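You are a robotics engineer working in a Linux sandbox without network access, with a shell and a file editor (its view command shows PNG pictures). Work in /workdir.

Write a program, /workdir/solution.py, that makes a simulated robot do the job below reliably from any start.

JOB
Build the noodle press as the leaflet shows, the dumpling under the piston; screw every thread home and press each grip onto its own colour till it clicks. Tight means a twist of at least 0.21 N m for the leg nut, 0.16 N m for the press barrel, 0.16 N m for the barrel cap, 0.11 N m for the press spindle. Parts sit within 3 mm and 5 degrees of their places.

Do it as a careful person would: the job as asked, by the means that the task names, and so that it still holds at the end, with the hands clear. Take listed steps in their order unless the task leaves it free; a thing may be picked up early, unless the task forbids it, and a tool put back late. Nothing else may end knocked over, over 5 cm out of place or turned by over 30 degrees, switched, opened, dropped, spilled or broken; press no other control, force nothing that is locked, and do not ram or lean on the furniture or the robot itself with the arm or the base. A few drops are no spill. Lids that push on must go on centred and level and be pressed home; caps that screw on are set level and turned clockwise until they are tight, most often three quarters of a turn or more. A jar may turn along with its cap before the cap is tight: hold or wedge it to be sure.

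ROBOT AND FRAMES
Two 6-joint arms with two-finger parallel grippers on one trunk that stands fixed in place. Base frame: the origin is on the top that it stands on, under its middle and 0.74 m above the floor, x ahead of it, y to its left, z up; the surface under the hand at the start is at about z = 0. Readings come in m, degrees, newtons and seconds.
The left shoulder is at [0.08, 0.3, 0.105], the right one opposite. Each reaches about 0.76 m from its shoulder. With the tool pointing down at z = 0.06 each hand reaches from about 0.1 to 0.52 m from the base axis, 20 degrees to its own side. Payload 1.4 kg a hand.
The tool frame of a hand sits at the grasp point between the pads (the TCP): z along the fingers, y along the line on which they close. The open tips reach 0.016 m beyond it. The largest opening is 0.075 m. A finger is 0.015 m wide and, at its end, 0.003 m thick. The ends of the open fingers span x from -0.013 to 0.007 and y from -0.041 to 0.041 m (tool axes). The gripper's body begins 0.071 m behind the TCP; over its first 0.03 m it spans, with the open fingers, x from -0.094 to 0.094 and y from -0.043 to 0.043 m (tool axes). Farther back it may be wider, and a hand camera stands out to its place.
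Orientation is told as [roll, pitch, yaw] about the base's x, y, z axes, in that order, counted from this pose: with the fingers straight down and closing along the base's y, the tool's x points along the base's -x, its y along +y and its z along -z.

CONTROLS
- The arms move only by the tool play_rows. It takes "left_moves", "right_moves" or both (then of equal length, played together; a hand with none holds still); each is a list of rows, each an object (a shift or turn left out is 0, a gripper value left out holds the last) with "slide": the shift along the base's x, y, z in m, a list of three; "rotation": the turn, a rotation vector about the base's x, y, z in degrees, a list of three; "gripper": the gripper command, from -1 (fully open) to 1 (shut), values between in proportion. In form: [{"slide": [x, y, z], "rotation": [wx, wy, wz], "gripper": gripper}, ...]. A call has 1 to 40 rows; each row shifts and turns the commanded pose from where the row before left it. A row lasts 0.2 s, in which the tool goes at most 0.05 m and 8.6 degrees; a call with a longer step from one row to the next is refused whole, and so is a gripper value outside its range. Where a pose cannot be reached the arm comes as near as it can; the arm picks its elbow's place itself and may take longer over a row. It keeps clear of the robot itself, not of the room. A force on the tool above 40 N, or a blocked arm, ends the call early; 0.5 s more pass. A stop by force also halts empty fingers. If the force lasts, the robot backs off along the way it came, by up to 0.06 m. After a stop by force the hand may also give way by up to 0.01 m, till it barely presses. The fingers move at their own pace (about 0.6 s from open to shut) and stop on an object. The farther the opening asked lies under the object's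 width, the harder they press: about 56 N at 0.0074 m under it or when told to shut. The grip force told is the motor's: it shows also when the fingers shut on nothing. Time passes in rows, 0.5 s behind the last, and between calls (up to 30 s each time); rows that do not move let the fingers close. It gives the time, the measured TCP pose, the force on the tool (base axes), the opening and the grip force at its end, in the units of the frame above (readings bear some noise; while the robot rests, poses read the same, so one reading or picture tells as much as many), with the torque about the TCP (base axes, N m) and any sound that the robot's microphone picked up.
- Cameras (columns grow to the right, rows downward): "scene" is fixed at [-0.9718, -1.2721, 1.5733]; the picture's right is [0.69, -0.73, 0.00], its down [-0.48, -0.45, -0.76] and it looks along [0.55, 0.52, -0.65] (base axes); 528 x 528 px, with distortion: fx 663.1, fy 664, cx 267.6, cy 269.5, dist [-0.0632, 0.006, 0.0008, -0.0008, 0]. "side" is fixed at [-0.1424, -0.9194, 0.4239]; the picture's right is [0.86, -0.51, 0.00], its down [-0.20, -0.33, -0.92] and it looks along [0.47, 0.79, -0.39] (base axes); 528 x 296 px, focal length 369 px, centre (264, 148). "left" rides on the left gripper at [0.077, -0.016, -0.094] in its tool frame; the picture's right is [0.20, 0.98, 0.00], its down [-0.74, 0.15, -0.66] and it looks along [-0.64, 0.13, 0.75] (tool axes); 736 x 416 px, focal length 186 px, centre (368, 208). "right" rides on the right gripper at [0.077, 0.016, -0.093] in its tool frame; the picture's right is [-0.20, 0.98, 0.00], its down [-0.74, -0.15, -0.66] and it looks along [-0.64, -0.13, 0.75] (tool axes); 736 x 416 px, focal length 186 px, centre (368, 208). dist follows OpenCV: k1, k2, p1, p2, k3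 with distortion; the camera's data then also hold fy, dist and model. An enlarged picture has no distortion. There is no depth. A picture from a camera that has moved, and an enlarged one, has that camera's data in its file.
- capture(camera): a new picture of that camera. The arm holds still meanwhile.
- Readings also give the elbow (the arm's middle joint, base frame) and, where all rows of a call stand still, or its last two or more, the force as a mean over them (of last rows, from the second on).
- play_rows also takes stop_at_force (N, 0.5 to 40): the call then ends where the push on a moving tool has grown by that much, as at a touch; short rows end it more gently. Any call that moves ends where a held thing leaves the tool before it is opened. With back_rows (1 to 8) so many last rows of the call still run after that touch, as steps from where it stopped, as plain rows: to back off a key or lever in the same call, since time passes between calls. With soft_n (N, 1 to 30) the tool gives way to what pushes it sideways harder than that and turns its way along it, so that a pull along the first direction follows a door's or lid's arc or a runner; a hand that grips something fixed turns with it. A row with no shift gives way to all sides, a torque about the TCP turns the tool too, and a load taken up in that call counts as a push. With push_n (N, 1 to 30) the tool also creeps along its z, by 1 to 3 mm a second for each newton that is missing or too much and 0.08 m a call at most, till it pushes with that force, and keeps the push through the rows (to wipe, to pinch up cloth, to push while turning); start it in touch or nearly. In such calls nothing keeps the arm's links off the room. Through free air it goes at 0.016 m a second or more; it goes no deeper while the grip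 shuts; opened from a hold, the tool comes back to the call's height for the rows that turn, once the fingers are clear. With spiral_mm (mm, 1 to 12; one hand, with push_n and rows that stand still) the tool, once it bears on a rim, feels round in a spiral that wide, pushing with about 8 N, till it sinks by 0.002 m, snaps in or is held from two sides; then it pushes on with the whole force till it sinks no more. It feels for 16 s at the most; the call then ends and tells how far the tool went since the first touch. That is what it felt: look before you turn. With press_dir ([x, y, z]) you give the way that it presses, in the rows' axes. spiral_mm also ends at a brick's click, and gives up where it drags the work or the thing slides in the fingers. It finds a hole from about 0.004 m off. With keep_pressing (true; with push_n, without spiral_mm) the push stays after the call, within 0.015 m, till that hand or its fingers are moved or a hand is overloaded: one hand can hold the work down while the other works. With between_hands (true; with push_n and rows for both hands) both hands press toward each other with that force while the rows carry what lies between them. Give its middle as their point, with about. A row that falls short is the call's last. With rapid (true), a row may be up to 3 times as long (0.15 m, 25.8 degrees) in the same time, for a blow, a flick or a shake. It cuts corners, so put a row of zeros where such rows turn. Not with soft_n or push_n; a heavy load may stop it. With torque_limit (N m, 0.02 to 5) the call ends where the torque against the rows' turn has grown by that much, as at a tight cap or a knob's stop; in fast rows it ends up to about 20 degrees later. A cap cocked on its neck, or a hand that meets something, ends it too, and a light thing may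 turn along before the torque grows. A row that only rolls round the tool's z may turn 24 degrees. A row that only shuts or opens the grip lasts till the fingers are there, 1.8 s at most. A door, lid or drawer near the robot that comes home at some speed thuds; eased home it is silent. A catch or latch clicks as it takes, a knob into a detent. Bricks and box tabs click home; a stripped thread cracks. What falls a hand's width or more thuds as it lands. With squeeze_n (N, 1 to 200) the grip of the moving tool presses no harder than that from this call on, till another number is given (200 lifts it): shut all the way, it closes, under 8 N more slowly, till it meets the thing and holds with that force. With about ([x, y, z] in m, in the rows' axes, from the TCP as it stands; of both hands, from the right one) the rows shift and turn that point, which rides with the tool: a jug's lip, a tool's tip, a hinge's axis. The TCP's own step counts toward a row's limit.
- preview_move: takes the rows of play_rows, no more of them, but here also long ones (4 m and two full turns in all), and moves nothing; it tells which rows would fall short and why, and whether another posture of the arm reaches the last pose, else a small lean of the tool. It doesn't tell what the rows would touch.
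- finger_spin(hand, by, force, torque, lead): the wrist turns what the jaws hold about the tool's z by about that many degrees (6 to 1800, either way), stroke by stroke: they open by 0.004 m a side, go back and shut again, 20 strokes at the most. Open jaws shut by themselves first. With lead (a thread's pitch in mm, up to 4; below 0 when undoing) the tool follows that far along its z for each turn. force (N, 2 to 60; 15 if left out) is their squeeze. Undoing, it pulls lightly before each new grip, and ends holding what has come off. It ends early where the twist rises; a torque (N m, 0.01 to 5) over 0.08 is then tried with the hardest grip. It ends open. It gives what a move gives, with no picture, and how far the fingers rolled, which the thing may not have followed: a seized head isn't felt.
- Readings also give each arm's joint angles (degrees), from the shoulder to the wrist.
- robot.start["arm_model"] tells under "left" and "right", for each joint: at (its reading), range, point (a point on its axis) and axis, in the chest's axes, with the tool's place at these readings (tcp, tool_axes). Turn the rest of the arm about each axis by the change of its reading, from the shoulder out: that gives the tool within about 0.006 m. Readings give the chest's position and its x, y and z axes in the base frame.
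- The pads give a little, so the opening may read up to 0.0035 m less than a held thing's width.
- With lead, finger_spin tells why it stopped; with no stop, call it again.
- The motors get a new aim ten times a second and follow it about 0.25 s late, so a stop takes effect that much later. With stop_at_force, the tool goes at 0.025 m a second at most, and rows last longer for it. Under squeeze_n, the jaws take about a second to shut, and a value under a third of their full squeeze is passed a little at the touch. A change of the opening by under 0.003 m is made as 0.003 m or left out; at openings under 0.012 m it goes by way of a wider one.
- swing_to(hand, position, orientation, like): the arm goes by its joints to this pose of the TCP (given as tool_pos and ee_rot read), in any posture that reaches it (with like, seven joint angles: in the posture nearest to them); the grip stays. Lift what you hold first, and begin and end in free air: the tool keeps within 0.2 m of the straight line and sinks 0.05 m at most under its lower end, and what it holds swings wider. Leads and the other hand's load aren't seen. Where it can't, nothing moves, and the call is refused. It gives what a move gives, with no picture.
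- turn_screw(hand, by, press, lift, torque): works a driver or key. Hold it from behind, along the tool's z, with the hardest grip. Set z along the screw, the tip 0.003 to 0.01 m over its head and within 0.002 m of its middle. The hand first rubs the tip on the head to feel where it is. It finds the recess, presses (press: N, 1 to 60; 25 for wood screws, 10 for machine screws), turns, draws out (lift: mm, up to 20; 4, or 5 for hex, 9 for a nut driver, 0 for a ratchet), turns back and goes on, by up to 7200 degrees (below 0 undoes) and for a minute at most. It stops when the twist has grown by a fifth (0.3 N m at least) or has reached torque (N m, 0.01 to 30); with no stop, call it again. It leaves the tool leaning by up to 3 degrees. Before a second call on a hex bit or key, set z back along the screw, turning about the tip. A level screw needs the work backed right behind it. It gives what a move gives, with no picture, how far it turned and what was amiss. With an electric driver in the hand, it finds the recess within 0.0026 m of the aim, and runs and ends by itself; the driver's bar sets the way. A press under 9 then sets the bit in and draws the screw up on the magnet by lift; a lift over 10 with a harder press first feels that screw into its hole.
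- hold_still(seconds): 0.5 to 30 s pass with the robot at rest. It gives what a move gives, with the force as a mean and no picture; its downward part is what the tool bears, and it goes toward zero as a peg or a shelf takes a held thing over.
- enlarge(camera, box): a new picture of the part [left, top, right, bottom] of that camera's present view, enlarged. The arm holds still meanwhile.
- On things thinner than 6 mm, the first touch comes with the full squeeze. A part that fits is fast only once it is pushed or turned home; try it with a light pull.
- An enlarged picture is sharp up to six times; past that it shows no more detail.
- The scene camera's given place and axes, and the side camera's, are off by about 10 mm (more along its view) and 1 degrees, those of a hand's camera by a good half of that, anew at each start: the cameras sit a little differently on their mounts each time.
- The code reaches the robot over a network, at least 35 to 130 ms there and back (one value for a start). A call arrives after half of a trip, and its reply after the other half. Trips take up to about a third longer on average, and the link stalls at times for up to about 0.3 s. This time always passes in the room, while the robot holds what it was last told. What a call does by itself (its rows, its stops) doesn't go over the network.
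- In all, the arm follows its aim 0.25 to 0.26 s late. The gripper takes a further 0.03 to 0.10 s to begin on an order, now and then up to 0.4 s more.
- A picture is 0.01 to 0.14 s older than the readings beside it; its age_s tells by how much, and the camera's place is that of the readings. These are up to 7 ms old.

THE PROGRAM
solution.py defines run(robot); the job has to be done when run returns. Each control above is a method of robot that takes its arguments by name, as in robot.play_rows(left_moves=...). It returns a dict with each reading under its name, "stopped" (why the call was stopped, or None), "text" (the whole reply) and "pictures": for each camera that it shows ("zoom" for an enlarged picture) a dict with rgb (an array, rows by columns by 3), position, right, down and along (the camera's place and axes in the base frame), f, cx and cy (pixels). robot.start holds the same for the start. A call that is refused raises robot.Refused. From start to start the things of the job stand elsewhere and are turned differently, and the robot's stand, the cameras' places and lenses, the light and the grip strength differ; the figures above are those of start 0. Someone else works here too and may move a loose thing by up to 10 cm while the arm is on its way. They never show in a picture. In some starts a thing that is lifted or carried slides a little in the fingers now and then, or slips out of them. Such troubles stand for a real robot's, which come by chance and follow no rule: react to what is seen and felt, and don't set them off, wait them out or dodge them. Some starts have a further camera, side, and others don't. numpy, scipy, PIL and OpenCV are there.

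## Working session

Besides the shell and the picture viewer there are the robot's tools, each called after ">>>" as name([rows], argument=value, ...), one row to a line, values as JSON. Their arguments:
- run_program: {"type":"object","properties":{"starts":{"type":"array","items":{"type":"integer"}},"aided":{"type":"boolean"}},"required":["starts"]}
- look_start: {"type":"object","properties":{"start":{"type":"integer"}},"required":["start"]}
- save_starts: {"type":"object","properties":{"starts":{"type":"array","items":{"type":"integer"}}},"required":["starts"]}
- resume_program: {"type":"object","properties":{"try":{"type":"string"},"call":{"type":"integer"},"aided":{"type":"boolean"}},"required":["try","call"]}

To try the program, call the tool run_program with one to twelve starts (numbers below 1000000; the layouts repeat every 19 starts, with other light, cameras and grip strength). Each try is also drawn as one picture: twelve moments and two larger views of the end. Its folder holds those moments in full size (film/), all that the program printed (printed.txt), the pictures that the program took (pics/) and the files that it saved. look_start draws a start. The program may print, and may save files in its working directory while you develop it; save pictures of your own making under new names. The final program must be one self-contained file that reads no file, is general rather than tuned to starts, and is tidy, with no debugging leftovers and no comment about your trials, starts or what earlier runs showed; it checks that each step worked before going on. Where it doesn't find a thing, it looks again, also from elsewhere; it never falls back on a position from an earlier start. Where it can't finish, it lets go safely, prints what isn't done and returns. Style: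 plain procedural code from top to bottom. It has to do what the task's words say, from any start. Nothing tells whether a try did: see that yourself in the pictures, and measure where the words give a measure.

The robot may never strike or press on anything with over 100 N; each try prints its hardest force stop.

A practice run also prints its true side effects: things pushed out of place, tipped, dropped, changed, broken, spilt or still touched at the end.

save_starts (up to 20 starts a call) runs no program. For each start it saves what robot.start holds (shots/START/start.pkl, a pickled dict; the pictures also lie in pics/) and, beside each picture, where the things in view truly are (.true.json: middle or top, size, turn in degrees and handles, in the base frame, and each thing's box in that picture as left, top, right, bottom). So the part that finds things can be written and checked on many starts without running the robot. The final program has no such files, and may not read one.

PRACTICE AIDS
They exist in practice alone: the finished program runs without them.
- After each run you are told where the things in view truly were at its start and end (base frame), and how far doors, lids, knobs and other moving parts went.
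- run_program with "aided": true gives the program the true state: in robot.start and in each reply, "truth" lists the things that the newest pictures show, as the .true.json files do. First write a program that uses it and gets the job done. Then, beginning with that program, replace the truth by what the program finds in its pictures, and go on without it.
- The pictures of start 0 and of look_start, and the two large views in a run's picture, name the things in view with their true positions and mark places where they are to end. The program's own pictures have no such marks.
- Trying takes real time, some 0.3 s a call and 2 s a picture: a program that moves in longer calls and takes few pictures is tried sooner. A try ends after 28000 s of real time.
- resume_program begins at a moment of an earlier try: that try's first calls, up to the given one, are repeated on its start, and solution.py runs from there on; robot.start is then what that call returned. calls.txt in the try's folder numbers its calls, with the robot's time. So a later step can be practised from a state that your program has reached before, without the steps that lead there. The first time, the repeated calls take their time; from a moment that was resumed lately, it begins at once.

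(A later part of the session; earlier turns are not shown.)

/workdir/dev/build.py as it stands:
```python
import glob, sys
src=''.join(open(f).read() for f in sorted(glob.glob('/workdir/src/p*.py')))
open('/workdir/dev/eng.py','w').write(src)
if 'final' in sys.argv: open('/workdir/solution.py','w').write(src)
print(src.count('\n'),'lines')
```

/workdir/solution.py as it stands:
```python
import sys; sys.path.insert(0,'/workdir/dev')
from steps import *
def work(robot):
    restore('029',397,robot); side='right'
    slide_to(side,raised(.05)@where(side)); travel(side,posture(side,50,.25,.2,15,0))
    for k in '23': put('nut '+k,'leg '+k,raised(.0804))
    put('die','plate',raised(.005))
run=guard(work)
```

```bash
cd /workdir; python dev/build.py; cat src/p1_arm.py src/p2_shapes.py
```

```text
1835 lines
"""Builds the noodle press of the leaflet with two arms and their hand cameras.

One Kalman filter holds the arms' calibration and the pose of every part. It is fed by
fitting the parts' edges in the hand cameras' pictures. Lengths are in m, angles in radians.
"""

import re

import cv2
import numpy as np
from scipy.spatial import ConvexHull
from scipy.spatial.transform import Rotation

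DEG = np.pi / 180
MM = 0.001
UP = np.array([0.0, 0.0, 1.0])
SIDES = ("left", "right")
OTHER = {"left": "right", "right": "left"}
chance = np.random.default_rng(1)


# ---------------------------------------------------------------- poses

def turn(vector):
    return Rotation.from_rotvec(vector).as_matrix()


def turn_vector(axes):
    return Rotation.from_matrix(axes).as_rotvec()


def pose(position=(0, 0, 0), axes=np.eye(3)):
    position = np.asarray(position, float)
    frame = np.zeros(np.broadcast_shapes(position.shape[:-1], axes.shape[:-2]) + (4, 4))
    frame[..., :3, :3], frame[..., :3, 3], frame[..., 3, 3] = axes, position, 1
    return frame


def spin(axis, angle):
    """The turn about the x, y or z axis (0, 1, 2) as a pose."""
    frame = np.zeros(np.shape(angle) + (4, 4)) + np.eye(4)
    a, b = (axis + 1) % 3, (axis + 2) % 3
    frame[..., a, a] = frame[..., b, b] = np.cos(angle)
    frame[..., b, a], frame[..., a, b] = np.sin(angle), -np.sin(angle)
    return frame


def raised(height):
    return pose(np.multiply.outer(height, UP))


def inverse(frame):
    axes = np.swapaxes(frame[..., :3, :3], -1, -2)
    return pose(-(axes @ frame[..., :3, 3:])[..., 0], axes)


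def apply(frame, points):
    points = np.asarray(points, float)
    shift = frame[..., None, :3, 3] if points.ndim > 1 else frame[..., :3, 3]
    return points @ np.swapaxes(frame[..., :3, :3], -1, -2) + shift


def nudge(twist):
    return pose(twist[..., :3], turn(twist[..., 3:]))


def twist_of(frame):
    return np.concatenate([frame[..., :3, 3], turn_vector(frame[..., :3, :3])], axis=-1)


def adjoint(frame):
    """Carries a small motion given in the frame's own axes over to its parent's."""
    result = np.zeros((6, 6))
    result[:3, :3] = result[3:, 3:] = frame[:3, :3]
    result[:3, 3:] = np.cross(frame[:3, 3], frame[:3, :3].T).T
    return result


def between(first, last, shares):
    """Poses on the straight way from one pose to another."""
    return first @ nudge(np.multiply.outer(shares, twist_of(inverse(first) @ last)))


def length(vectors):
    return np.linalg.norm(vectors, axis=-1)


def lean(frame):
    return np.arccos(np.clip(frame[..., 2, 2], -1, 1))


def heading(frame):
    return np.arctan2(frame[..., 1, 0], frame[..., 0, 0])


# ---------------------------------------------------------------- the arms as they are drawn

ROOT = {"left": np.array([0.06, 0.3, 0.105]), "right": np.array([0.06, -0.3, 0.105])}
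LINKS = np.array([[0, 0, 0], [0.02, 0, 0], [0, 0, 0.264], [0.245, 0, 0.06], [0, 0, -0.074], [0, 0, 0]])
LINK_MASS = np.array([0, 1.4, 0.95, 0.4, 0.35, 0.6])
LINK_MIDDLE = np.array([[0, 0, 0], [0, 0, 0.132], [0.13, 0, 0.05], [0, 0, -0.06], [0, 0, -0.01], [0, 0, -0.07]])
JOINT_AXIS = (2, 1, 1, 1, 0, 2)
JOINT_LOW = np.array([-170, -86, -86, -176, -86, -116]) * DEG
JOINT_HIGH = np.array([170, 116, 83, -3, 86, 116]) * DEG
DOWNWARD = spin(1, np.pi)
WRIST_TO_TOOL = pose([-0.044, 0, -0.1663]) @ DOWNWARD
WIDEST = 0.075


def chain(joints):
    """The six links' frames and the tool's, seen from the arm's root."""
    frames = [np.eye(4)]
    for index in range(6):
        frames.append(frames[-1] @ pose(LINKS[index]) @ spin(JOINT_AXIS[index], joints[..., index]))
    return np.stack(frames[1:] + [frames[-1] @ WRIST_TO_TOOL], axis=-3)


def solve_chain(tool):
    """The joint angles for tool poses seen from the arm's root; NaN where they are too far."""
    wrist = tool @ inverse(WRIST_TO_TOOL)
    swing = np.arctan2(wrist[..., 1, 3], wrist[..., 0, 3])
    local = spin(2, -swing) @ wrist
    pitch = np.arctan2(local[..., 0, 2], local[..., 2, 2])
    tilt = -np.arcsin(np.clip(local[..., 1, 2], -1, 1))
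    roll = np.arctan2(local[..., 1, 0], local[..., 1, 1])
    out = local[..., 0, 3] - LINKS[1, 0] - LINKS[4, 2] * np.sin(pitch)
    up = local[..., 2, 3] - LINKS[4, 2] * np.cos(pitch)
    upper, fore, span = LINKS[2, 2], length(LINKS[3]), np.hypot(out, up)
    span = np.where((span > 0.08) & (span < upper + fore - 0.004), span, np.nan)
    shoulder = np.arctan2(out, up) - np.arccos((upper**2 + span**2 - fore**2) / (2 * upper * span))
    elbow = np.arccos((span**2 - upper**2 - fore**2) / (2 * upper * fore)) - np.arctan2(LINKS[3, 0], LINKS[3, 2])
    return np.stack([swing, shoulder, elbow, pitch - shoulder - elbow, tilt, roll], axis=-1)


def joint_room(joints):
    """How far the nearest joint is from its stop; below zero for what can't be reached."""
    return np.nan_to_num(np.minimum(joints - JOINT_LOW, JOINT_HIGH - joints).min(axis=-1), nan=-9.0)


def gravity_torques(joints):
    frames = chain(joints)[..., :6, :, :]
    middles = (frames[..., :3, :3] @ LINK_MIDDLE[..., None])[..., 0] + frames[..., :3, 3]
    torques = []
    for index, axis in enumerate(JOINT_AXIS):
        lever = LINK_MASS[index:] @ (middles[..., index:, :] - frames[..., index, None, :3, 3])
        torques.append((np.cross(lever, -9.81 * UP) * frames[..., index, :3, axis]).sum(axis=-1))
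    return np.stack(torques, axis=-1)


def camera_mount(side):
    mirror = 1 if side == "left" else -1
    right, along = np.array([0.2028 * mirror, 0.9792, 0]), np.array([-0.6428, 0.1332 * mirror, 0.7544])
    axes = Rotation.from_matrix(np.c_[right, np.cross(along, right), along]).as_matrix()
    return pose([0.0775, -0.016 * mirror, -0.093], axes)


# ---------------------------------------------------------------- shapes, drawn in mm

def edge(points):
    """Samples along a line of points: rows of a place and the step to the next one."""
    points = np.asarray(points, float) * MM
    return np.c_[(points[1:] + points[:-1]) / 2, np.diff(points, axis=0)]


def line(first, last):
    return edge(np.linspace(first, last, 2 + int(3 * length(np.subtract(last, first)) ** 0.5)))


def arc(radius, height, at=(0, 0), span=(0, 360)):
    count = 2 + int(5 * (radius * (span[1] - span[0]) * DEG) ** 0.5)
    angles = np.linspace(*span, count) * DEG
    radius = radius / np.cos((angles[1] - angles[0]) / 2)
    return edge(np.c_[at[0] + radius * np.cos(angles), at[1] + radius * np.sin(angles), np.full(count, height)])


def oblong(half_x, half_y, height, at=(0, 0)):
    return [(at[0] + a * half_x, at[1] + b * half_y, height) for a, b in ((1, 1), (-1, 1), (-1, -1), (1, -1))]


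def ring_of(corners):
    return [line(a, b) for a, b in zip(corners, corners[1:] + corners[:1])]


def turned(profile, rims=(), walls=(), at=(0, 0)):
    """A round piece from its (radius, height) profile; its rims and the walls above some show as edges."""
    skins = [np.array([*at, *a, *b]) * MM for a, b in zip(profile, profile[1:])]
    angles = np.arange(0, 360, 22.5) * DEG
    hull = [(at[0] + r * np.cos(a), at[1] + r * np.sin(a), z) for r, z in profile for a in angles]
    return {"skins": skins, "walls": [skins[index] for index in walls], "hulls": [np.array(hull) * MM],
            "edges": [arc(*profile[index], at) for index in rims]}


def solid(corners):
    return {"solids": [np.array(corners) * MM], "hulls": [np.array(corners) * MM]}


def block(half_x, half_y, bottom, top, at=(0, 0), shown=""):
    low, high = oblong(half_x, half_y, bottom, at), oblong(half_x, half_y, top, at)
    edges = {"top": ring_of(high), "bottom": ring_of(low), "sides": [line(a, b) for a, b in zip(low, high)]}
    return solid(low + high) | {"edges": [one for word in shown.split() for one in edges[word]]}


def three_times(*pieces):
    """The pieces, drawn along x, once for each leg of the press."""
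    copies = []
    for frame in spin(2, LEG_ANGLES):
        for piece in pieces:
            copy = {key: [apply(frame, one) for one in piece.get(key, [])] for key in ("solids", "hulls")}
            copy["edges"] = [np.c_[apply(frame, one[:, :3]), apply(frame, one[:, 3:])] for one in piece.get("edges", [])]
            copy["skins"] = [np.r_[frame[:2, :2] @ one[:2], one[2:]] for one in piece.get("skins", [])]
            copies.append(copy)
    return copies


def faces_of(corners):
    return np.unique(ConvexHull(corners).equations.round(6), axis=0)


def shape(colour, repeats, *pieces):
    """A part of that colour which looks the same so many times in a turn about its z; 0 if it is round."""
    model = {key: [one for piece in pieces for one in piece.get(key, [])]
             for key in ("edges", "walls", "skins", "solids", "hulls")}
    corners = np.unique(np.vstack(model["hulls"]).round(5), axis=0)
    middle = (corners.min(axis=0) + corners.max(axis=0)) / 2
    return model | {"colour": colour, "repeats": repeats, "corners": corners, "middle": middle,
                    "radius": length(corners - middle).max(), "girth": length(corners[:, :2]).max(),
                    "skins": np.reshape(model["skins"], (-1, 6)), "solids": [faces_of(one) for one in model["solids"]]}


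def grip_shape(colour):
    return shape(colour, 0, turned([(4, 20), (4, 0), (10.2, 0), (10.2, 26), (8.3, 28), (0, 28)], (1, 2, 3, 4), (2,)))


LEG_ANGLES = np.array([90, 210, 330]) * DEG
RACK_SLOTS = (79, 29, -21, -81)
PIN_X = {"red": -42, "green": 42}
SHAPES = {
    "base": shape(
        "dark", 3,
        turned([(100, 0), (100, 12), (98.5, 14), (47, 14), (46, 17.5), (42.5, 17.5), (42, 14), (0, 14)], (0, 2, 5)),
        *three_times(block(11.4, 11.4, 14, 36, (80, 0), "top sides"), {"edges": ring_of(oblong(7.3, 7.3, 36, (80, 0)))})),
    "dish": shape("pale", 0, turned([(0, 0), (38, 0), (55.7, 28), (36, 2), (0, 2)], (1, 2), (1,))),
    "leg": shape(
        "pale", 4, block(7, 7, 0, 70.4, shown="top sides"), turned([(4, 70.4), (4, 95), (3, 96), (0, 96)], (2,), (0,))),
    "plate": shape(
        "red", 3,
        turned([(20.7, 0), (35, 0), (35, 10), (31, 10), (31, 17), (27.6, 17), (27.6, 5), (20.7, 5), (20.7, 0)], (4, 5)),
        *three_times(
            block(23.5, 13, 0, 10, (56.5, 0)), turned([(13, 0), (13, 10), (5, 10), (5, 0), (13, 0)], (2,), at=(80, 0)),
            {"edges": [one for z in (0, 10) for one in (
                arc(13, z, (80, 0), (-90, 90)), arc(35, z, span=(25, 95)),
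                line((36, 13, z), (80, 13, z)), line((36, -13, z), (80, -13, z)))]})),
    "nut": shape("brass", 0, turned([(4.2, 0), (9, 0), (9, 4), (13.8, 4), (13.8, 13.7), (4.2, 14), (4.2, 0)], (3, 4, 5), (3,))),
    "die": shape("pale", 0, turned([(0, 0), (27, 0), (27, 15), (24.5, 15), (24.5, 3), (0, 3)], (1, 2, 3), (1,))),
    "barrel": shape("brass", 0, turned(
        [(31.5, 0), (35.7, 0), (35.7, 15), (27.5, 22), (27.5, 78), (24.7, 78), (24.7, 15), (31.5, 15), (31.5, 0)],
        (1, 2, 4, 5), (1, 3))),
    "dumpling": shape(
        "pale", 0, turned([(0, 0), (16.4, 0), (21, 8), (21, 28), (16.4, 36), (0, 36)], (1, 2, 3, 4), (1, 2, 3))),
    "piston": shape(
        "pale", 0, turned([(0, 0), (24, 0), (24, 10), (8, 10), (8, 29), (7, 30), (0, 30)], (1, 2, 5), (1, 3))),
    "cap": shape("brass", 0, turned(
        [(28, 0), (31, 0), (31, 13), (15.6, 13), (15.6, 27), (6.2, 27), (6.2, 10), (28, 10), (28, 0)], (1, 2, 4, 5), (1, 3))),
    "spindle": shape(
        "pale", 1, block(52, 8, 54, 60.5, shown="top bottom"), turned([(0, 0), (6, 0), (6, 54)], (), (1,)),
        *[turned([(7.2, 60.5), (7.2, 62), (3.7, 62), (3.7, 79), (0, 79)], (1, 3), (2,), (x, 0)) for x in PIN_X.values()]),
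    "red grip": grip_shape("red"),
    "green grip": grip_shape("green"),
    "rack": shape(
        "brown", 2, block(30, 105, 0, 6, shown="top"), *[block(15.5, 15.5, 6, 28, (0, y), "top") for y in RACK_SLOTS]),
    "leaflet": shape(
        "pale", 1, solid([(x, y, z) for y in (-213, 213) for x, z in ((0, 0), (157, 266), (190, 0))]),
        {"edges": ring_of([(0, -213, 3), (0, 213, 3), (157, 213, 266), (157, -213, 266)])}),
    "pole": shape("dark", 0, turned([(47, 0), (47, 90), (22, 110), (22, 380), (80, 420), (80, 600)])),
    "mount": shape("dark", 2, block(39, 103, 0, 10)),
}
FINGER = faces_of(np.array(
    [(x, y, z) for x, z, thick in ((7.5, 16, 3), (-7, 16, 3), (-62, -40, 18), (-62, -60, 24), (7.5, -60, 24))
     for y in (0, thick)]) * MM)


def finger_balls():
    """Balls (x, y, z, radius) that fill the finger on the tool's +y side when the hand is shut."""
    balls = []
    for z, radius in ((14, 2), (9, 2.3), (3, 3), (-5, 4), (-15, 5.5), (-28, 8), (-44, 11)):
        back = z - 21 + 1.3 * radius
        balls += [(x, radius, z, radius) for x in np.linspace(7 - radius, back, 3 + int((7 - back) / (3 * radius)))]
    return np.array(balls + [(x, 12, -58, 13) for x in (-4, -30, -56, -82)]) * MM


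FINGER_BALLS = finger_balls()
PALM_BALLS = np.array([(x, y, -75, 16) for x in (-82, -57, -32, -7) for y in (-29, 0, 29)]
                      + [(-44, 0, z, 36) for z in (-105, -135, -165)] + [(-78, 0, -98, 20)]) * MM
CAMERA_BALLS = np.array([(10, 0, -118, 16), (45, 0, -115, 16), (85, -16, -108, 20), (85, 16, -108, 20)]) * MM
ARM_BALLS = {
    0: np.array([(0, 0, -60, 55), (10, 0, 0, 55)]) * MM,
    1: np.array([(0, 0, z, 42) for z in (70, 120, 170, 220, 264)]) * MM,
    2: np.array([(20, 0, 50, 42)] + [(x, 0, 60, 36) for x in (70, 115, 160, 205, 245)]) * MM,
    3: np.array([(0, 0, -40, 42), (20, 0, -74, 42), (-20, 0, -74, 42)]) * MM,
}


def hand_balls(gap):
    finger = FINGER_BALLS + [0, gap / 2, 0, 0]
    return np.vstack([finger, finger * [1, -1, 1, 1], PALM_BALLS, CAMERA_BALLS])


def moved_balls(frames, balls):
    centres = apply(frames, balls[:, :3])
    return np.concatenate([centres, np.broadcast_to(balls[:, 3:], centres.shape[:-1] + (1,))], axis=-1)


def distance_to(model, points):
    """From points in a part's frame to its surface."""
    nearest = np.full(len(points), 9.0)
    for faces in model["solids"]:
        nearest = np.minimum(nearest, (points @ faces[:, :3].T + faces[:, 3]).max(axis=1))
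    for x, y, r0, z0, r1, z1 in model["skins"]:
        r, z = np.hypot(points[:, 0] - x, points[:, 1] - y) - r0, points[:, 2] - z0
        share = np.clip((r * (r1 - r0) + z * (z1 - z0)) / ((r1 - r0) ** 2 + (z1 - z0) ** 2), 0, 1)
        nearest = np.minimum(nearest, np.hypot(r - share * (r1 - r0), z - share * (z1 - z0)))
    return nearest


def behind_solid(faces, eye, rays, ends, swell=-0.2 * MM):
    slopes = rays @ faces[:, :3].T + 1e-12
    crossings = (swell - faces[:, 3] - faces[:, :3] @ eye) / slopes
    entry = np.where(slopes < 0, crossings, 0).max(axis=1)
    return entry < np.minimum(np.where(slopes > 0, crossings, 9).min(axis=1), ends)


def behind_part(model, eye, points):
    """Which points a part hides from the eye, all in the part's frame."""
    rays = points - eye
    ends = 1 - 1.2 * MM / length(rays)
    hidden = np.zeros(len(points), bool)
    for faces in model["solids"]:
        hidden |= behind_solid(faces, eye, rays, ends)
    with np.errstate(all="ignore"):
        for x, y, r0, z0, r1, z1 in model["skins"]:
            start = eye - [x, y, 0]
            if z0 == z1:
                share = (z0 - start[2]) / rays[:, 2]
                r = length(start[:2] + share[:, None] * rays[:, :2])
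                hidden |= (share > 0) & (share < ends) & (r >= min(r0, r1)) & (r < max(r0, r1) - 0.2 * MM)
                continue
            slope = (r1 - r0) / (z1 - z0)
            r = r0 - 0.2 * MM + slope * (start[2] - z0)
            a = rays[:, 0] ** 2 + rays[:, 1] ** 2 - (slope * rays[:, 2]) ** 2
            b = rays[:, :2] @ start[:2] - r * slope * rays[:, 2]
            root = np.sqrt(b * b - a * (start[:2] @ start[:2] - r * r))
            for share in ((-b - root) / a, (-b + root) / a):
                z = start[2] + share * rays[:, 2]
                hidden |= (share > 0) & (share < ends) & (z > min(z0, z1)) & (z < max(z0, z1))
    return hidden


def behind_balls(balls, eye, points):
    rays, offsets = points - eye, balls[:, :3] - eye
    along = rays @ offsets.T / length(rays)[:, None]
    across = length(offsets) ** 2 - along**2
    return ((along > 0) & (along < length(rays)[:, None]) & (across < balls[:, 3] ** 2)).any(axis=1)


def outline(model, eye):
    """The edge samples of a part as seen from the eye, and the number of the edge that each lies on."""
    edges = list(model["edges"])
    for x, y, r0, z0, r1, z1 in model["walls"]:
        cosine = (r0 + (r1 - r0) / (z1 - z0) * (eye[2] - z0)) / np.hypot(eye[0] - x, eye[1] - y)
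        if abs(cosine) < 0.999:
            for angle in np.arctan2(eye[1] - y, eye[0] - x) + np.arccos(cosine) * np.array([-1, 1]):
                ends = [np.array([x + r * np.cos(angle), y + r * np.sin(angle), z]) / MM for r, z in ((r0, z0), (r1, z1))]
                edges.append(line(*ends))
    return np.vstack(edges), np.repeat(np.arange(len(edges)), [len(one) for one in edges])
```

```bash
cd /workdir; cat src/p3_belief.py src/p4_sight.py
```

```text
# ---------------------------------------------------------------- what is believed

SLOTS = 36
DRIFT = np.array([0.45 * MM] * 3 + [0.1 * DEG] * 3)
FIXED = np.full(6, 1e-6)
belief = {"value": {}, "parent": {}, "slot": {}, "cover": np.zeros((6 * SLOTS, 6 * SLOTS))}
parts = {}
arms = {side: {} for side in SIDES}


def spread(sideways, upward, tilt, yaw):
    """Standard deviations of a pose along and about its own axes, given in mm and degrees."""
    return np.array([sideways * MM, sideways * MM, upward * MM, tilt * DEG, tilt * DEG, yaw * DEG])


def slot(name):
    first = 6 * belief["slot"].setdefault(name, len(belief["slot"]))
    return slice(first, first + 6)


def believe(name, value, deviations, parent=None):
    """Sets a pose, or six numbers, afresh."""
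    belief["value"][name], belief["parent"][name] = value, parent
    cover, own = belief["cover"], slot(name)
    cover[own, :] = cover[:, own] = 0
    cover[own, own] = np.diag(np.square(deviations))


def doubt(name, deviations, axes=np.eye(3)):
    """Allows for a part having moved by about so much along and about axes given in its own frame."""
    turning = adjoint(pose(axes=axes))
    belief["cover"][slot(name), slot(name)] += turning @ np.diag(np.square(deviations)) @ turning.T


def doubt_arm(side):
    """Forgets an arm's calibration, but for its joints' offsets as a first guess."""
    unknown = {
        "root": (pose(ROOT[side]), spread(8, 6, 0.6, 1)),
        "offsets": (belief["value"].get(side + " offsets", np.zeros(6)) * [0, 0, 0, 1, 1, 0], np.array([1, 1, 1.5, 3, 3, 3]) * DEG),
        "sag": (np.array([0, 0.05, 0.05, 0.4, 0.4, 0]) * DEG, np.array([0, 0.06, 0.08, 0.3, 0.3, 0.3]) * DEG),
        "play": (np.zeros(6), np.array([0.05, 0.1, 0.1, 0.1, 0.1, 0.1]) * DEG),
        "drift": (np.eye(4), DRIFT),
        "camera": (camera_mount(side), spread(4, 4, 0.5, 0.5)),
    }
    for key, (value, deviations) in unknown.items():
        believe(f"{side} {key}", value, deviations, side if key == "camera" else None)


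def note_joints(side, joints):
    """The part of the arm's error that no model explains is renewed as the arm moves."""
    arm, own = arms[side], slot(side + " drift")
    step = joints - arm.get("joints", joints)
    kept = np.exp(-length(step) / 0.7)
    belief["value"][side + " drift"] = nudge(kept * twist_of(belief["value"][side + " drift"]))
    belief["cover"][own, :] *= kept
    belief["cover"][:, own] *= kept
    doubt(side + " drift", DRIFT * np.sqrt(1 - kept**2))
    arm["joints"], arm["slack"] = joints, np.clip(arm.get("slack", 0) + step / (0.15 * DEG), -1, 1)


def error_terms(side, joints):
    torques = gravity_torques(joints)
    loaded = np.where([0, 1, 1, 1, 1, 0], np.tanh(torques / 0.05), arms[side]["slack"])
    return {"offsets": np.ones(6), "sag": torques, "play": loaded}


def joint_errors(side, joints):
    return sum(belief["value"][f"{side} {key}"] * term for key, term in error_terms(side, joints).items())


def true_chain(side, joints):
    """Where the links and the tool truly are when the joints read so."""
    frames = belief["value"][side + " root"] @ chain(joints + joint_errors(side, joints))
    frames[..., 6, :, :] = frames[..., 6, :, :] @ belief["value"][side + " drift"]
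    return frames


def joints_for(side, tool):
    """The joint readings at which the tool is truly at these poses."""
    value = belief["value"]
    joints = solve_chain(inverse(value[side + " root"]) @ tool @ inverse(value[side + " drift"]))
    outward = joints[..., :1] * np.sign(ROOT[side][1])
    return np.where(outward < 140 * DEG, joints - joint_errors(side, joints - joint_errors(side, joints)), np.nan)


def where(name):
    """The pose of a part, a camera or (by its side) a tool in the world, whose z is 0 on the table."""
    if name is None:
        return np.eye(4)
    if name in SIDES:
        return true_chain(name, arms[name]["joints"])[6]
    return where(belief["parent"][name]) @ belief["value"][name]


def sensitivity(name):
    """How that pose moves in the world with each number of the belief."""
    result = np.zeros((6, 6 * SLOTS))
    if name in SIDES:
        joints = arms[name]["joints"]
        frames = true_chain(name, joints)
        axes = np.array([adjoint(frame)[:, 3 + axis] for frame, axis in zip(frames, JOINT_AXIS)]).T
        for key, term in error_terms(name, joints).items():
            result[:, slot(f"{name} {key}")] = axes * term
        result[:, slot(name + " root")] = adjoint(belief["value"][name + " root"])
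        result[:, slot(name + " drift")] = adjoint(frames[6])
    elif name is not None:
        result = sensitivity(belief["parent"][name])
        result[:, slot(name)] = adjoint(where(name))
    return result


def relative_sensitivity(name, reference):
    return adjoint(inverse(where(name))) @ (sensitivity(name) - sensitivity(reference))


def deviations_of(name, reference=None):
    rows = relative_sensitivity(name, reference)
    return np.sqrt(np.abs(np.diag(rows @ belief["cover"] @ rows.T)))


def absorb(rows, root, found, left_over):
    """Takes in that a pose, whose spread was root @ root.T, is at root @ found with a spread left over."""
    gain = np.linalg.solve(root, rows @ belief["cover"]).T
    belief["cover"] -= gain @ (np.eye(len(found)) - left_over) @ gain.T
    change = gain @ found
    for name, value in belief["value"].items():
        belief["value"][name] = value + change[slot(name)] if value.ndim == 1 else value @ nudge(change[slot(name)])


def constrain(name, reference, wanted, deviations):
    """Takes in that a part is at about this pose in the frame of the reference."""
    rows = relative_sensitivity(name, reference)
    root = np.linalg.cholesky(rows @ belief["cover"] @ rows.T + np.diag(np.square(deviations)))
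    miss = twist_of(inverse(where(name)) @ where(reference) @ wanted)
    absorb(rows, root, np.linalg.solve(root, miss), np.zeros((6, 6)))


def attach(name, parent):
    """From now on the part moves with this parent."""
    change = np.eye(6 * SLOTS)
    change[slot(name)] = relative_sensitivity(name, parent)
    belief["value"][name], belief["parent"][name] = inverse(where(parent)) @ where(name), parent
    belief["cover"] = change @ belief["cover"] @ change.T


def kind_of(name):
    return name.rstrip(" 123")


def add_part(name, frame, deviations, parent=None):
    parts[name] = SHAPES[kind_of(name)]
    believe(name, frame, deviations, parent)


def middle_of(name):
    return apply(where(name), parts[name]["middle"])


def arm_balls(side, joints, gap, links=(0, 1, 2, 3)):
    frames = true_chain(side, joints)
    balls = [moved_balls(frames[..., 6, :, :], hand_balls(gap))]
    return np.concatenate(balls + [moved_balls(frames[..., link, :, :], ARM_BALLS[link]) for link in links], axis=-2)


# ---------------------------------------------------------------- fitting parts to pictures

EDGE_WAYS = 8


def hues(rgb):
    """For each pixel: how much redder than green, greener than blue and how bright it is."""
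    red, green, blue = np.moveaxis(np.log(cv2.GaussianBlur(rgb, (0, 0), 0.8).astype(np.float32) + 6), -1, 0)
    return np.dstack([red - green, green - blue, (red + green + blue) / 3])


def colour_masks(rgb, table):
    warm, yellow, bright = np.moveaxis(hues(rgb) - table, -1, 0)
    red, green = (warm > 0.35) & (yellow < 0.08), warm < -0.3
    brown = (warm > 0.3) & (yellow < 1.3 * warm) & ~red
    brass = (yellow > 0.4) & ~brown & ~green
    strong = red | green | brown | brass
    dark = (bright < -0.7) & (yellow < 0) & ~strong
    return {"red": red, "green": green, "brown": brown, "brass": brass, "dark": dark, "warm": red | brown | brass,
            "pale": ((yellow < -0.08) | dark | (bright > 0.3)) & ~strong}


def prepare(side, shot):
    """A picture with its colours and, for each direction, the distance from every pixel to an edge that runs so."""
    image = cv2.GaussianBlur(np.log(shot["rgb"].astype(np.float32) + 25), (0, 0), 0.8)
    dx, dy = (cv2.Sobel(image, cv2.CV_32F, *order, scale=1 / 8) for order in ((1, 0), (0, 1)))
    xx, xy, yy = ((a * b).mean(axis=2) for a, b in ((dx, dx), (dx, dy), (dy, dy)))
    strength, angle = np.sqrt(xx + yy), 0.5 * np.arctan2(2 * xy, xx - yy)
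    faint = max(0.012, 2.5 * np.median(strength))
    gradient = [(1000 * strength * f(angle)).astype(np.int16) for f in (np.cos, np.sin)]
    edges = cv2.Canny(*gradient, 1000 * faint, 1500 * faint, L2gradient=True) > 0
    distances = []
    for way in np.arange(EDGE_WAYS) * np.pi / EDGE_WAYS:
        runs_so = edges & (np.cos(2 * (angle - way)) > 0.7)
        distances.append(cv2.distanceTransform((~runs_so).astype(np.uint8), cv2.DIST_L2, 3))
    return {"side": side, "rgb": shot["rgb"], "image": image, "faint": faint, "distances": np.array(distances),
            "f": shot["f"], "centre": np.array([shot["cx"], shot["cy"]]) - 0.5, "size": np.array(image.shape[1::-1]),
            "masks": colour_masks(shot["rgb"], arms[side]["table"])}


def pixels_of(picture, seen):
    """Where points given in the camera's frame show."""
    return picture["f"] * seen[..., :2] / np.maximum(seen[..., 2:], 1e-3) + picture["centre"]


def inside(picture, pixels, border=3):
    return ((pixels > border) & (pixels < picture["size"] - 1 - border)).all(axis=-1)


def hidden_by_robot(side, eye, points):
    hidden = np.zeros(len(points), bool)
    for arm in SIDES:
        balls = arm_balls(arm, arms[arm]["joints"], arms[arm]["gap"])[2 * len(FINGER_BALLS):]
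        hidden |= behind_balls(balls[length(balls[:, :3] - eye) > balls[:, 3] + 0.03], eye, points)
        for mirror in (1, -1):
            into = pose([0, -arms[arm]["gap"] / 2, 0]) @ np.diag([1, mirror, 1, 1]) @ inverse(where(arm))
            start = apply(into, eye)
            hidden |= behind_solid(FINGER, start, apply(into, points) - start, 0.995, 1.0 * MM)
    return hidden


def hidden_by_parts(eye, points, skip=()):
    hidden = np.zeros(len(points), bool)
    for name, model in parts.items():
        frame = where(name)
        ball = np.r_[apply(frame, model["middle"]), model["radius"]]
        behind = behind_balls(ball[None], eye, eye + 9 * (points - eye)) & ~hidden
        if name not in skip and behind.any():
            hidden[behind] = behind_part(model, apply(inverse(frame), eye), apply(inverse(frame), points[behind]))
    return hidden


def visible_edges(name, picture):
    frame, camera = where(name), where(picture["side"] + " camera")
    samples, numbers = outline(parts[name], apply(inverse(frame), camera[:3, 3]))
    points = apply(frame, samples[:, :3])
    shown = inside(picture, pixels_of(picture, apply(inverse(camera), points)))
    if shown.any():
        shown[shown] = ~(hidden_by_robot(picture["side"], camera[:3, 3], points[shown])
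                         | hidden_by_parts(camera[:3, 3], points[shown]))
    return samples[shown], np.unique(numbers[shown], return_inverse=True)[1]


def project_edges(picture, frame, samples):
    """The samples' pixels, normals, spacing, pixels a metre, and how they move along the normals with the pose."""
    seen, steps = apply(frame, samples[:, :3]), samples[:, 3:] @ frame[:3, :3].T
    slants, scale = seen[:, :2] / seen[:, 2:], picture["f"] / seen[:, 2]
    steps = (steps[:, :2] - slants * steps[:, 2:]) * scale[:, None]
    spacing = length(steps) + 1e-9
    normals = np.c_[-steps[:, 1], steps[:, 0]] / spacing[:, None]
    pushes = (np.c_[normals, -(normals * slants).sum(axis=1)] * scale[:, None]) @ frame[:3, :3]
    return pixels_of(picture, seen), normals, spacing, scale, np.c_[pushes, np.cross(samples[:, :3], pushes)]


def spots_of(picture, pixels):
    spots = np.clip(np.round(pixels).astype(int), 0, picture["size"] - 1)
    return spots[..., 1], spots[..., 0]


def colour_distances(picture, colour):
    """How far each pixel lies off that colour; pale things mirror the room, so any colour may be theirs."""
    if colour == "pale":
        return np.zeros(picture["size"][::-1], np.float32)
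    mask = picture["masks"][{"green": "green", "dark": "pale"}.get(colour, "warm")]
    return np.maximum(cv2.distanceTransform((~mask).astype(np.uint8), cv2.DIST_L2, 3) - 2, 0)


def edge_distances(picture, pixels, normals, off_colour):
    ways = np.round(np.arctan2(normals[:, 1], normals[:, 0]) * EDGE_WAYS / np.pi).astype(int) % EDGE_WAYS
    spots = spots_of(picture, pixels)
    return np.where(inside(picture, pixels, 0), picture["distances"][(ways, *spots)] + off_colour[spots], 99)


def nearest_edges(picture, pixels, normals, width):
    """The offset along each normal to the likeliest edge, and that edge's strength."""
    offsets = np.arange(-int(2.5 * width) - 3, int(2.5 * width) + 4)
    profiles = 0
    for aside in (-1.2, 0, 1.2):
        spots = (pixels + aside * normals[:, ::-1] * [1, -1])[:, None] + offsets[:, None] * normals[:, None]
        profiles = profiles + cv2.remap(picture["image"], spots.astype(np.float32), None, cv2.INTER_LINEAR,
                                        borderMode=cv2.BORDER_REPLICATE) / 3
    slopes = np.sqrt((((profiles[:, 2:] - profiles[:, :-2]) / 2) ** 2).mean(axis=2))
    before, peak, after = slopes[:, :-2], slopes[:, 1:-1], slopes[:, 2:]
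    real = (peak >= before) & (peak > after) & (peak > 0.7 * picture["faint"])
    scores = real * np.minimum(peak, 0.08) ** 0.7 * np.exp(-0.5 * (offsets[2:-2] / width) ** 2)
    best = np.arange(len(pixels)), scores.argmax(axis=1)
    shift = 0.5 * (before - after)[best] / np.minimum((before - 2 * peak + after)[best], -1e-9)
    return offsets[2:-2][best[1]] + np.clip(shift, -0.5, 0.5), (peak * real)[best]


def search_edges(picture, frame, samples, root, off_colour):
    """The pose, as a multiple of its spread, that lays most samples on edges."""
    samples = samples[::1 + len(samples) // 160]
    _, normals, spacing, scale, moves = project_edges(picture, frame, samples)
    weights = np.minimum(spacing, 6) / np.minimum(spacing, 6).sum()
    finest = max(1.0, 0.15 * MM * scale.mean())
    best, width = np.zeros(6), 1.5 * np.eye(6)
    for _ in range(12):
        reach = np.sqrt(weights @ length(moves @ root @ width) ** 2)
        if reach < finest:
            break
        tries = best + np.vstack([np.zeros(6), chance.normal(size=(500, 6))]) @ width.T
        pixels = pixels_of(picture, apply(frame @ nudge(tries @ root.T), samples[:, :3]))
        near = max(finest, reach / 6)
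        scores = 1 / (1 + (edge_distances(picture, pixels, normals, off_colour) / near) ** 2) @ weights
        scores -= 0.5 * (off_colour[spots_of(picture, pixels)] > near) @ weights + 0.004 * length(tries) ** 2
        elite = tries[np.argsort(-scores)[:20]]
        best = elite[0]
        width = np.linalg.cholesky(0.7 * np.cov(elite.T) + 0.08 * width @ width.T)
    return best


def fit(name, picture):
    """Fits a part's edges to the picture within its present doubt; None where too little of it shows."""
    camera = picture["side"] + " camera"
    samples, numbers = visible_edges(name, picture)
    if len(samples) < 20:
        return None
    frame, rows = inverse(where(camera)) @ where(name), relative_sensitivity(name, camera)
    if np.minimum(project_edges(picture, frame, samples)[2], 6).sum() < 50:
        return None
    blur = 0.05 * MM + 0.1 * length(frame[:3, 3]) / picture["f"]
    floor = np.repeat([blur, blur / parts[name]["radius"]], 3)
    depth = np.r_[inverse(frame)[:3, 3] - parts[name]["middle"], 0, 0, 0] * 0.25 * MM / parts[name]["girth"]
    root = np.linalg.cholesky(rows @ belief["cover"] @ rows.T + np.diag(floor**2) + np.outer(depth, depth))
    off_colour = colour_distances(picture, parts[name]["colour"])
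    found = np.r_[search_edges(picture, frame, samples, root, off_colour), np.zeros(numbers.max() + 1)]
    for width in (3.0, 2.2, 1.7, 1.3, 1.3):
        pixels, normals, spacing, scale, moves = project_edges(picture, frame @ nudge(root @ found[:6]), samples)
        near = max(1.0, 0.17 * MM * scale.mean())
        offsets, strengths = nearest_edges(picture, pixels, normals, width * near)
        strengths *= off_colour[spots_of(picture, pixels + offsets[:, None] * normals)] < near
        biases = np.eye(numbers.max() + 1)[numbers] * (0.15 * MM * scale + 0.1)[:, None]
        misses = offsets - biases @ found[6:]
        shown = np.minimum(spacing, 6) * inside(picture, pixels)
        weights = shown / 6 * np.minimum(strengths / 0.05, 1) / (1 + (misses / (0.5 * width * near)) ** 2) ** 2
        design = np.c_[moves @ root, biases]
        weighted = design.T * weights / (0.6 * near) ** 2
        cover = np.linalg.inv(weighted @ design + np.eye(len(found)))
        found = cover @ weighted @ (misses + design @ found)
    match = shown @ ((strengths > picture["faint"]) & (np.abs(offsets) < 1.2 * near)) / (shown.sum() + 1e-9)
    return {"match": match, "surprise": length(found[:6]), "extent": shown.sum(), "change": root @ found[:6],
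            "update": (rows, root, found[:6], cover[:6, :6])}


def best_fit(name, picture, tries=3):
    return max(filter(None, (fit(name, picture) for _ in range(tries))), key=lambda result: result["match"], default=None)


def fit_loosely(name, picture, deviations):
    """A fit that allows for the part having shifted; its "loosened" tells the doubt that it needs."""
    before = belief["cover"].copy()
    doubt(name, deviations, where(name)[:3, :3].T)
    result = best_fit(name, picture, 2)
    loosened, belief["cover"] = belief["cover"], before
    return result and result | {"loosened": loosened}


def track(name, picture):
    """Corrects the belief by one part in one picture and tells how well it matched; None if it doesn't show."""
    unsure = deviations_of(name, picture["side"] + " camera")[:3].max() > 2 * MM
    result = best_fit(name, picture, 4 if unsure else 1)
    if result is None:
        return None
    if (result["match"] < 0.6 or result["surprise"] > 4.5) and result["extent"] > 150:
        loose = fit_loosely(name, picture, spread(3, 0.3, 0.3, 1.5) if belief["parent"][name] is None else spread(2, 2, 2, 2))
        needed = result["match"] + (0.15 if result["surprise"] < 4.5 else -0.03)
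        if loose and loose["match"] > max(needed, 0.5):
            result, belief["cover"] = loose, loose["loosened"]
    if result["match"] > (0.4 if result["extent"] > 200 else 0.6) and result["surprise"] < 5.5:
        absorb(*result["update"])
    return result["match"]


def track_all(picture, first=()):
    """Tracks the named parts, then the others from the largest in the picture down."""
    eye = where(picture["side"] + " camera")[:3, 3]
    others = [name for name in parts if parts[name]["edges"] and name not in first]
    others.sort(key=lambda name: (name in ("leaflet", "rack"), length(middle_of(name) - eye) / parts[name]["radius"]))
    return {name: track(name, picture) for name in [*first, *others]}
```

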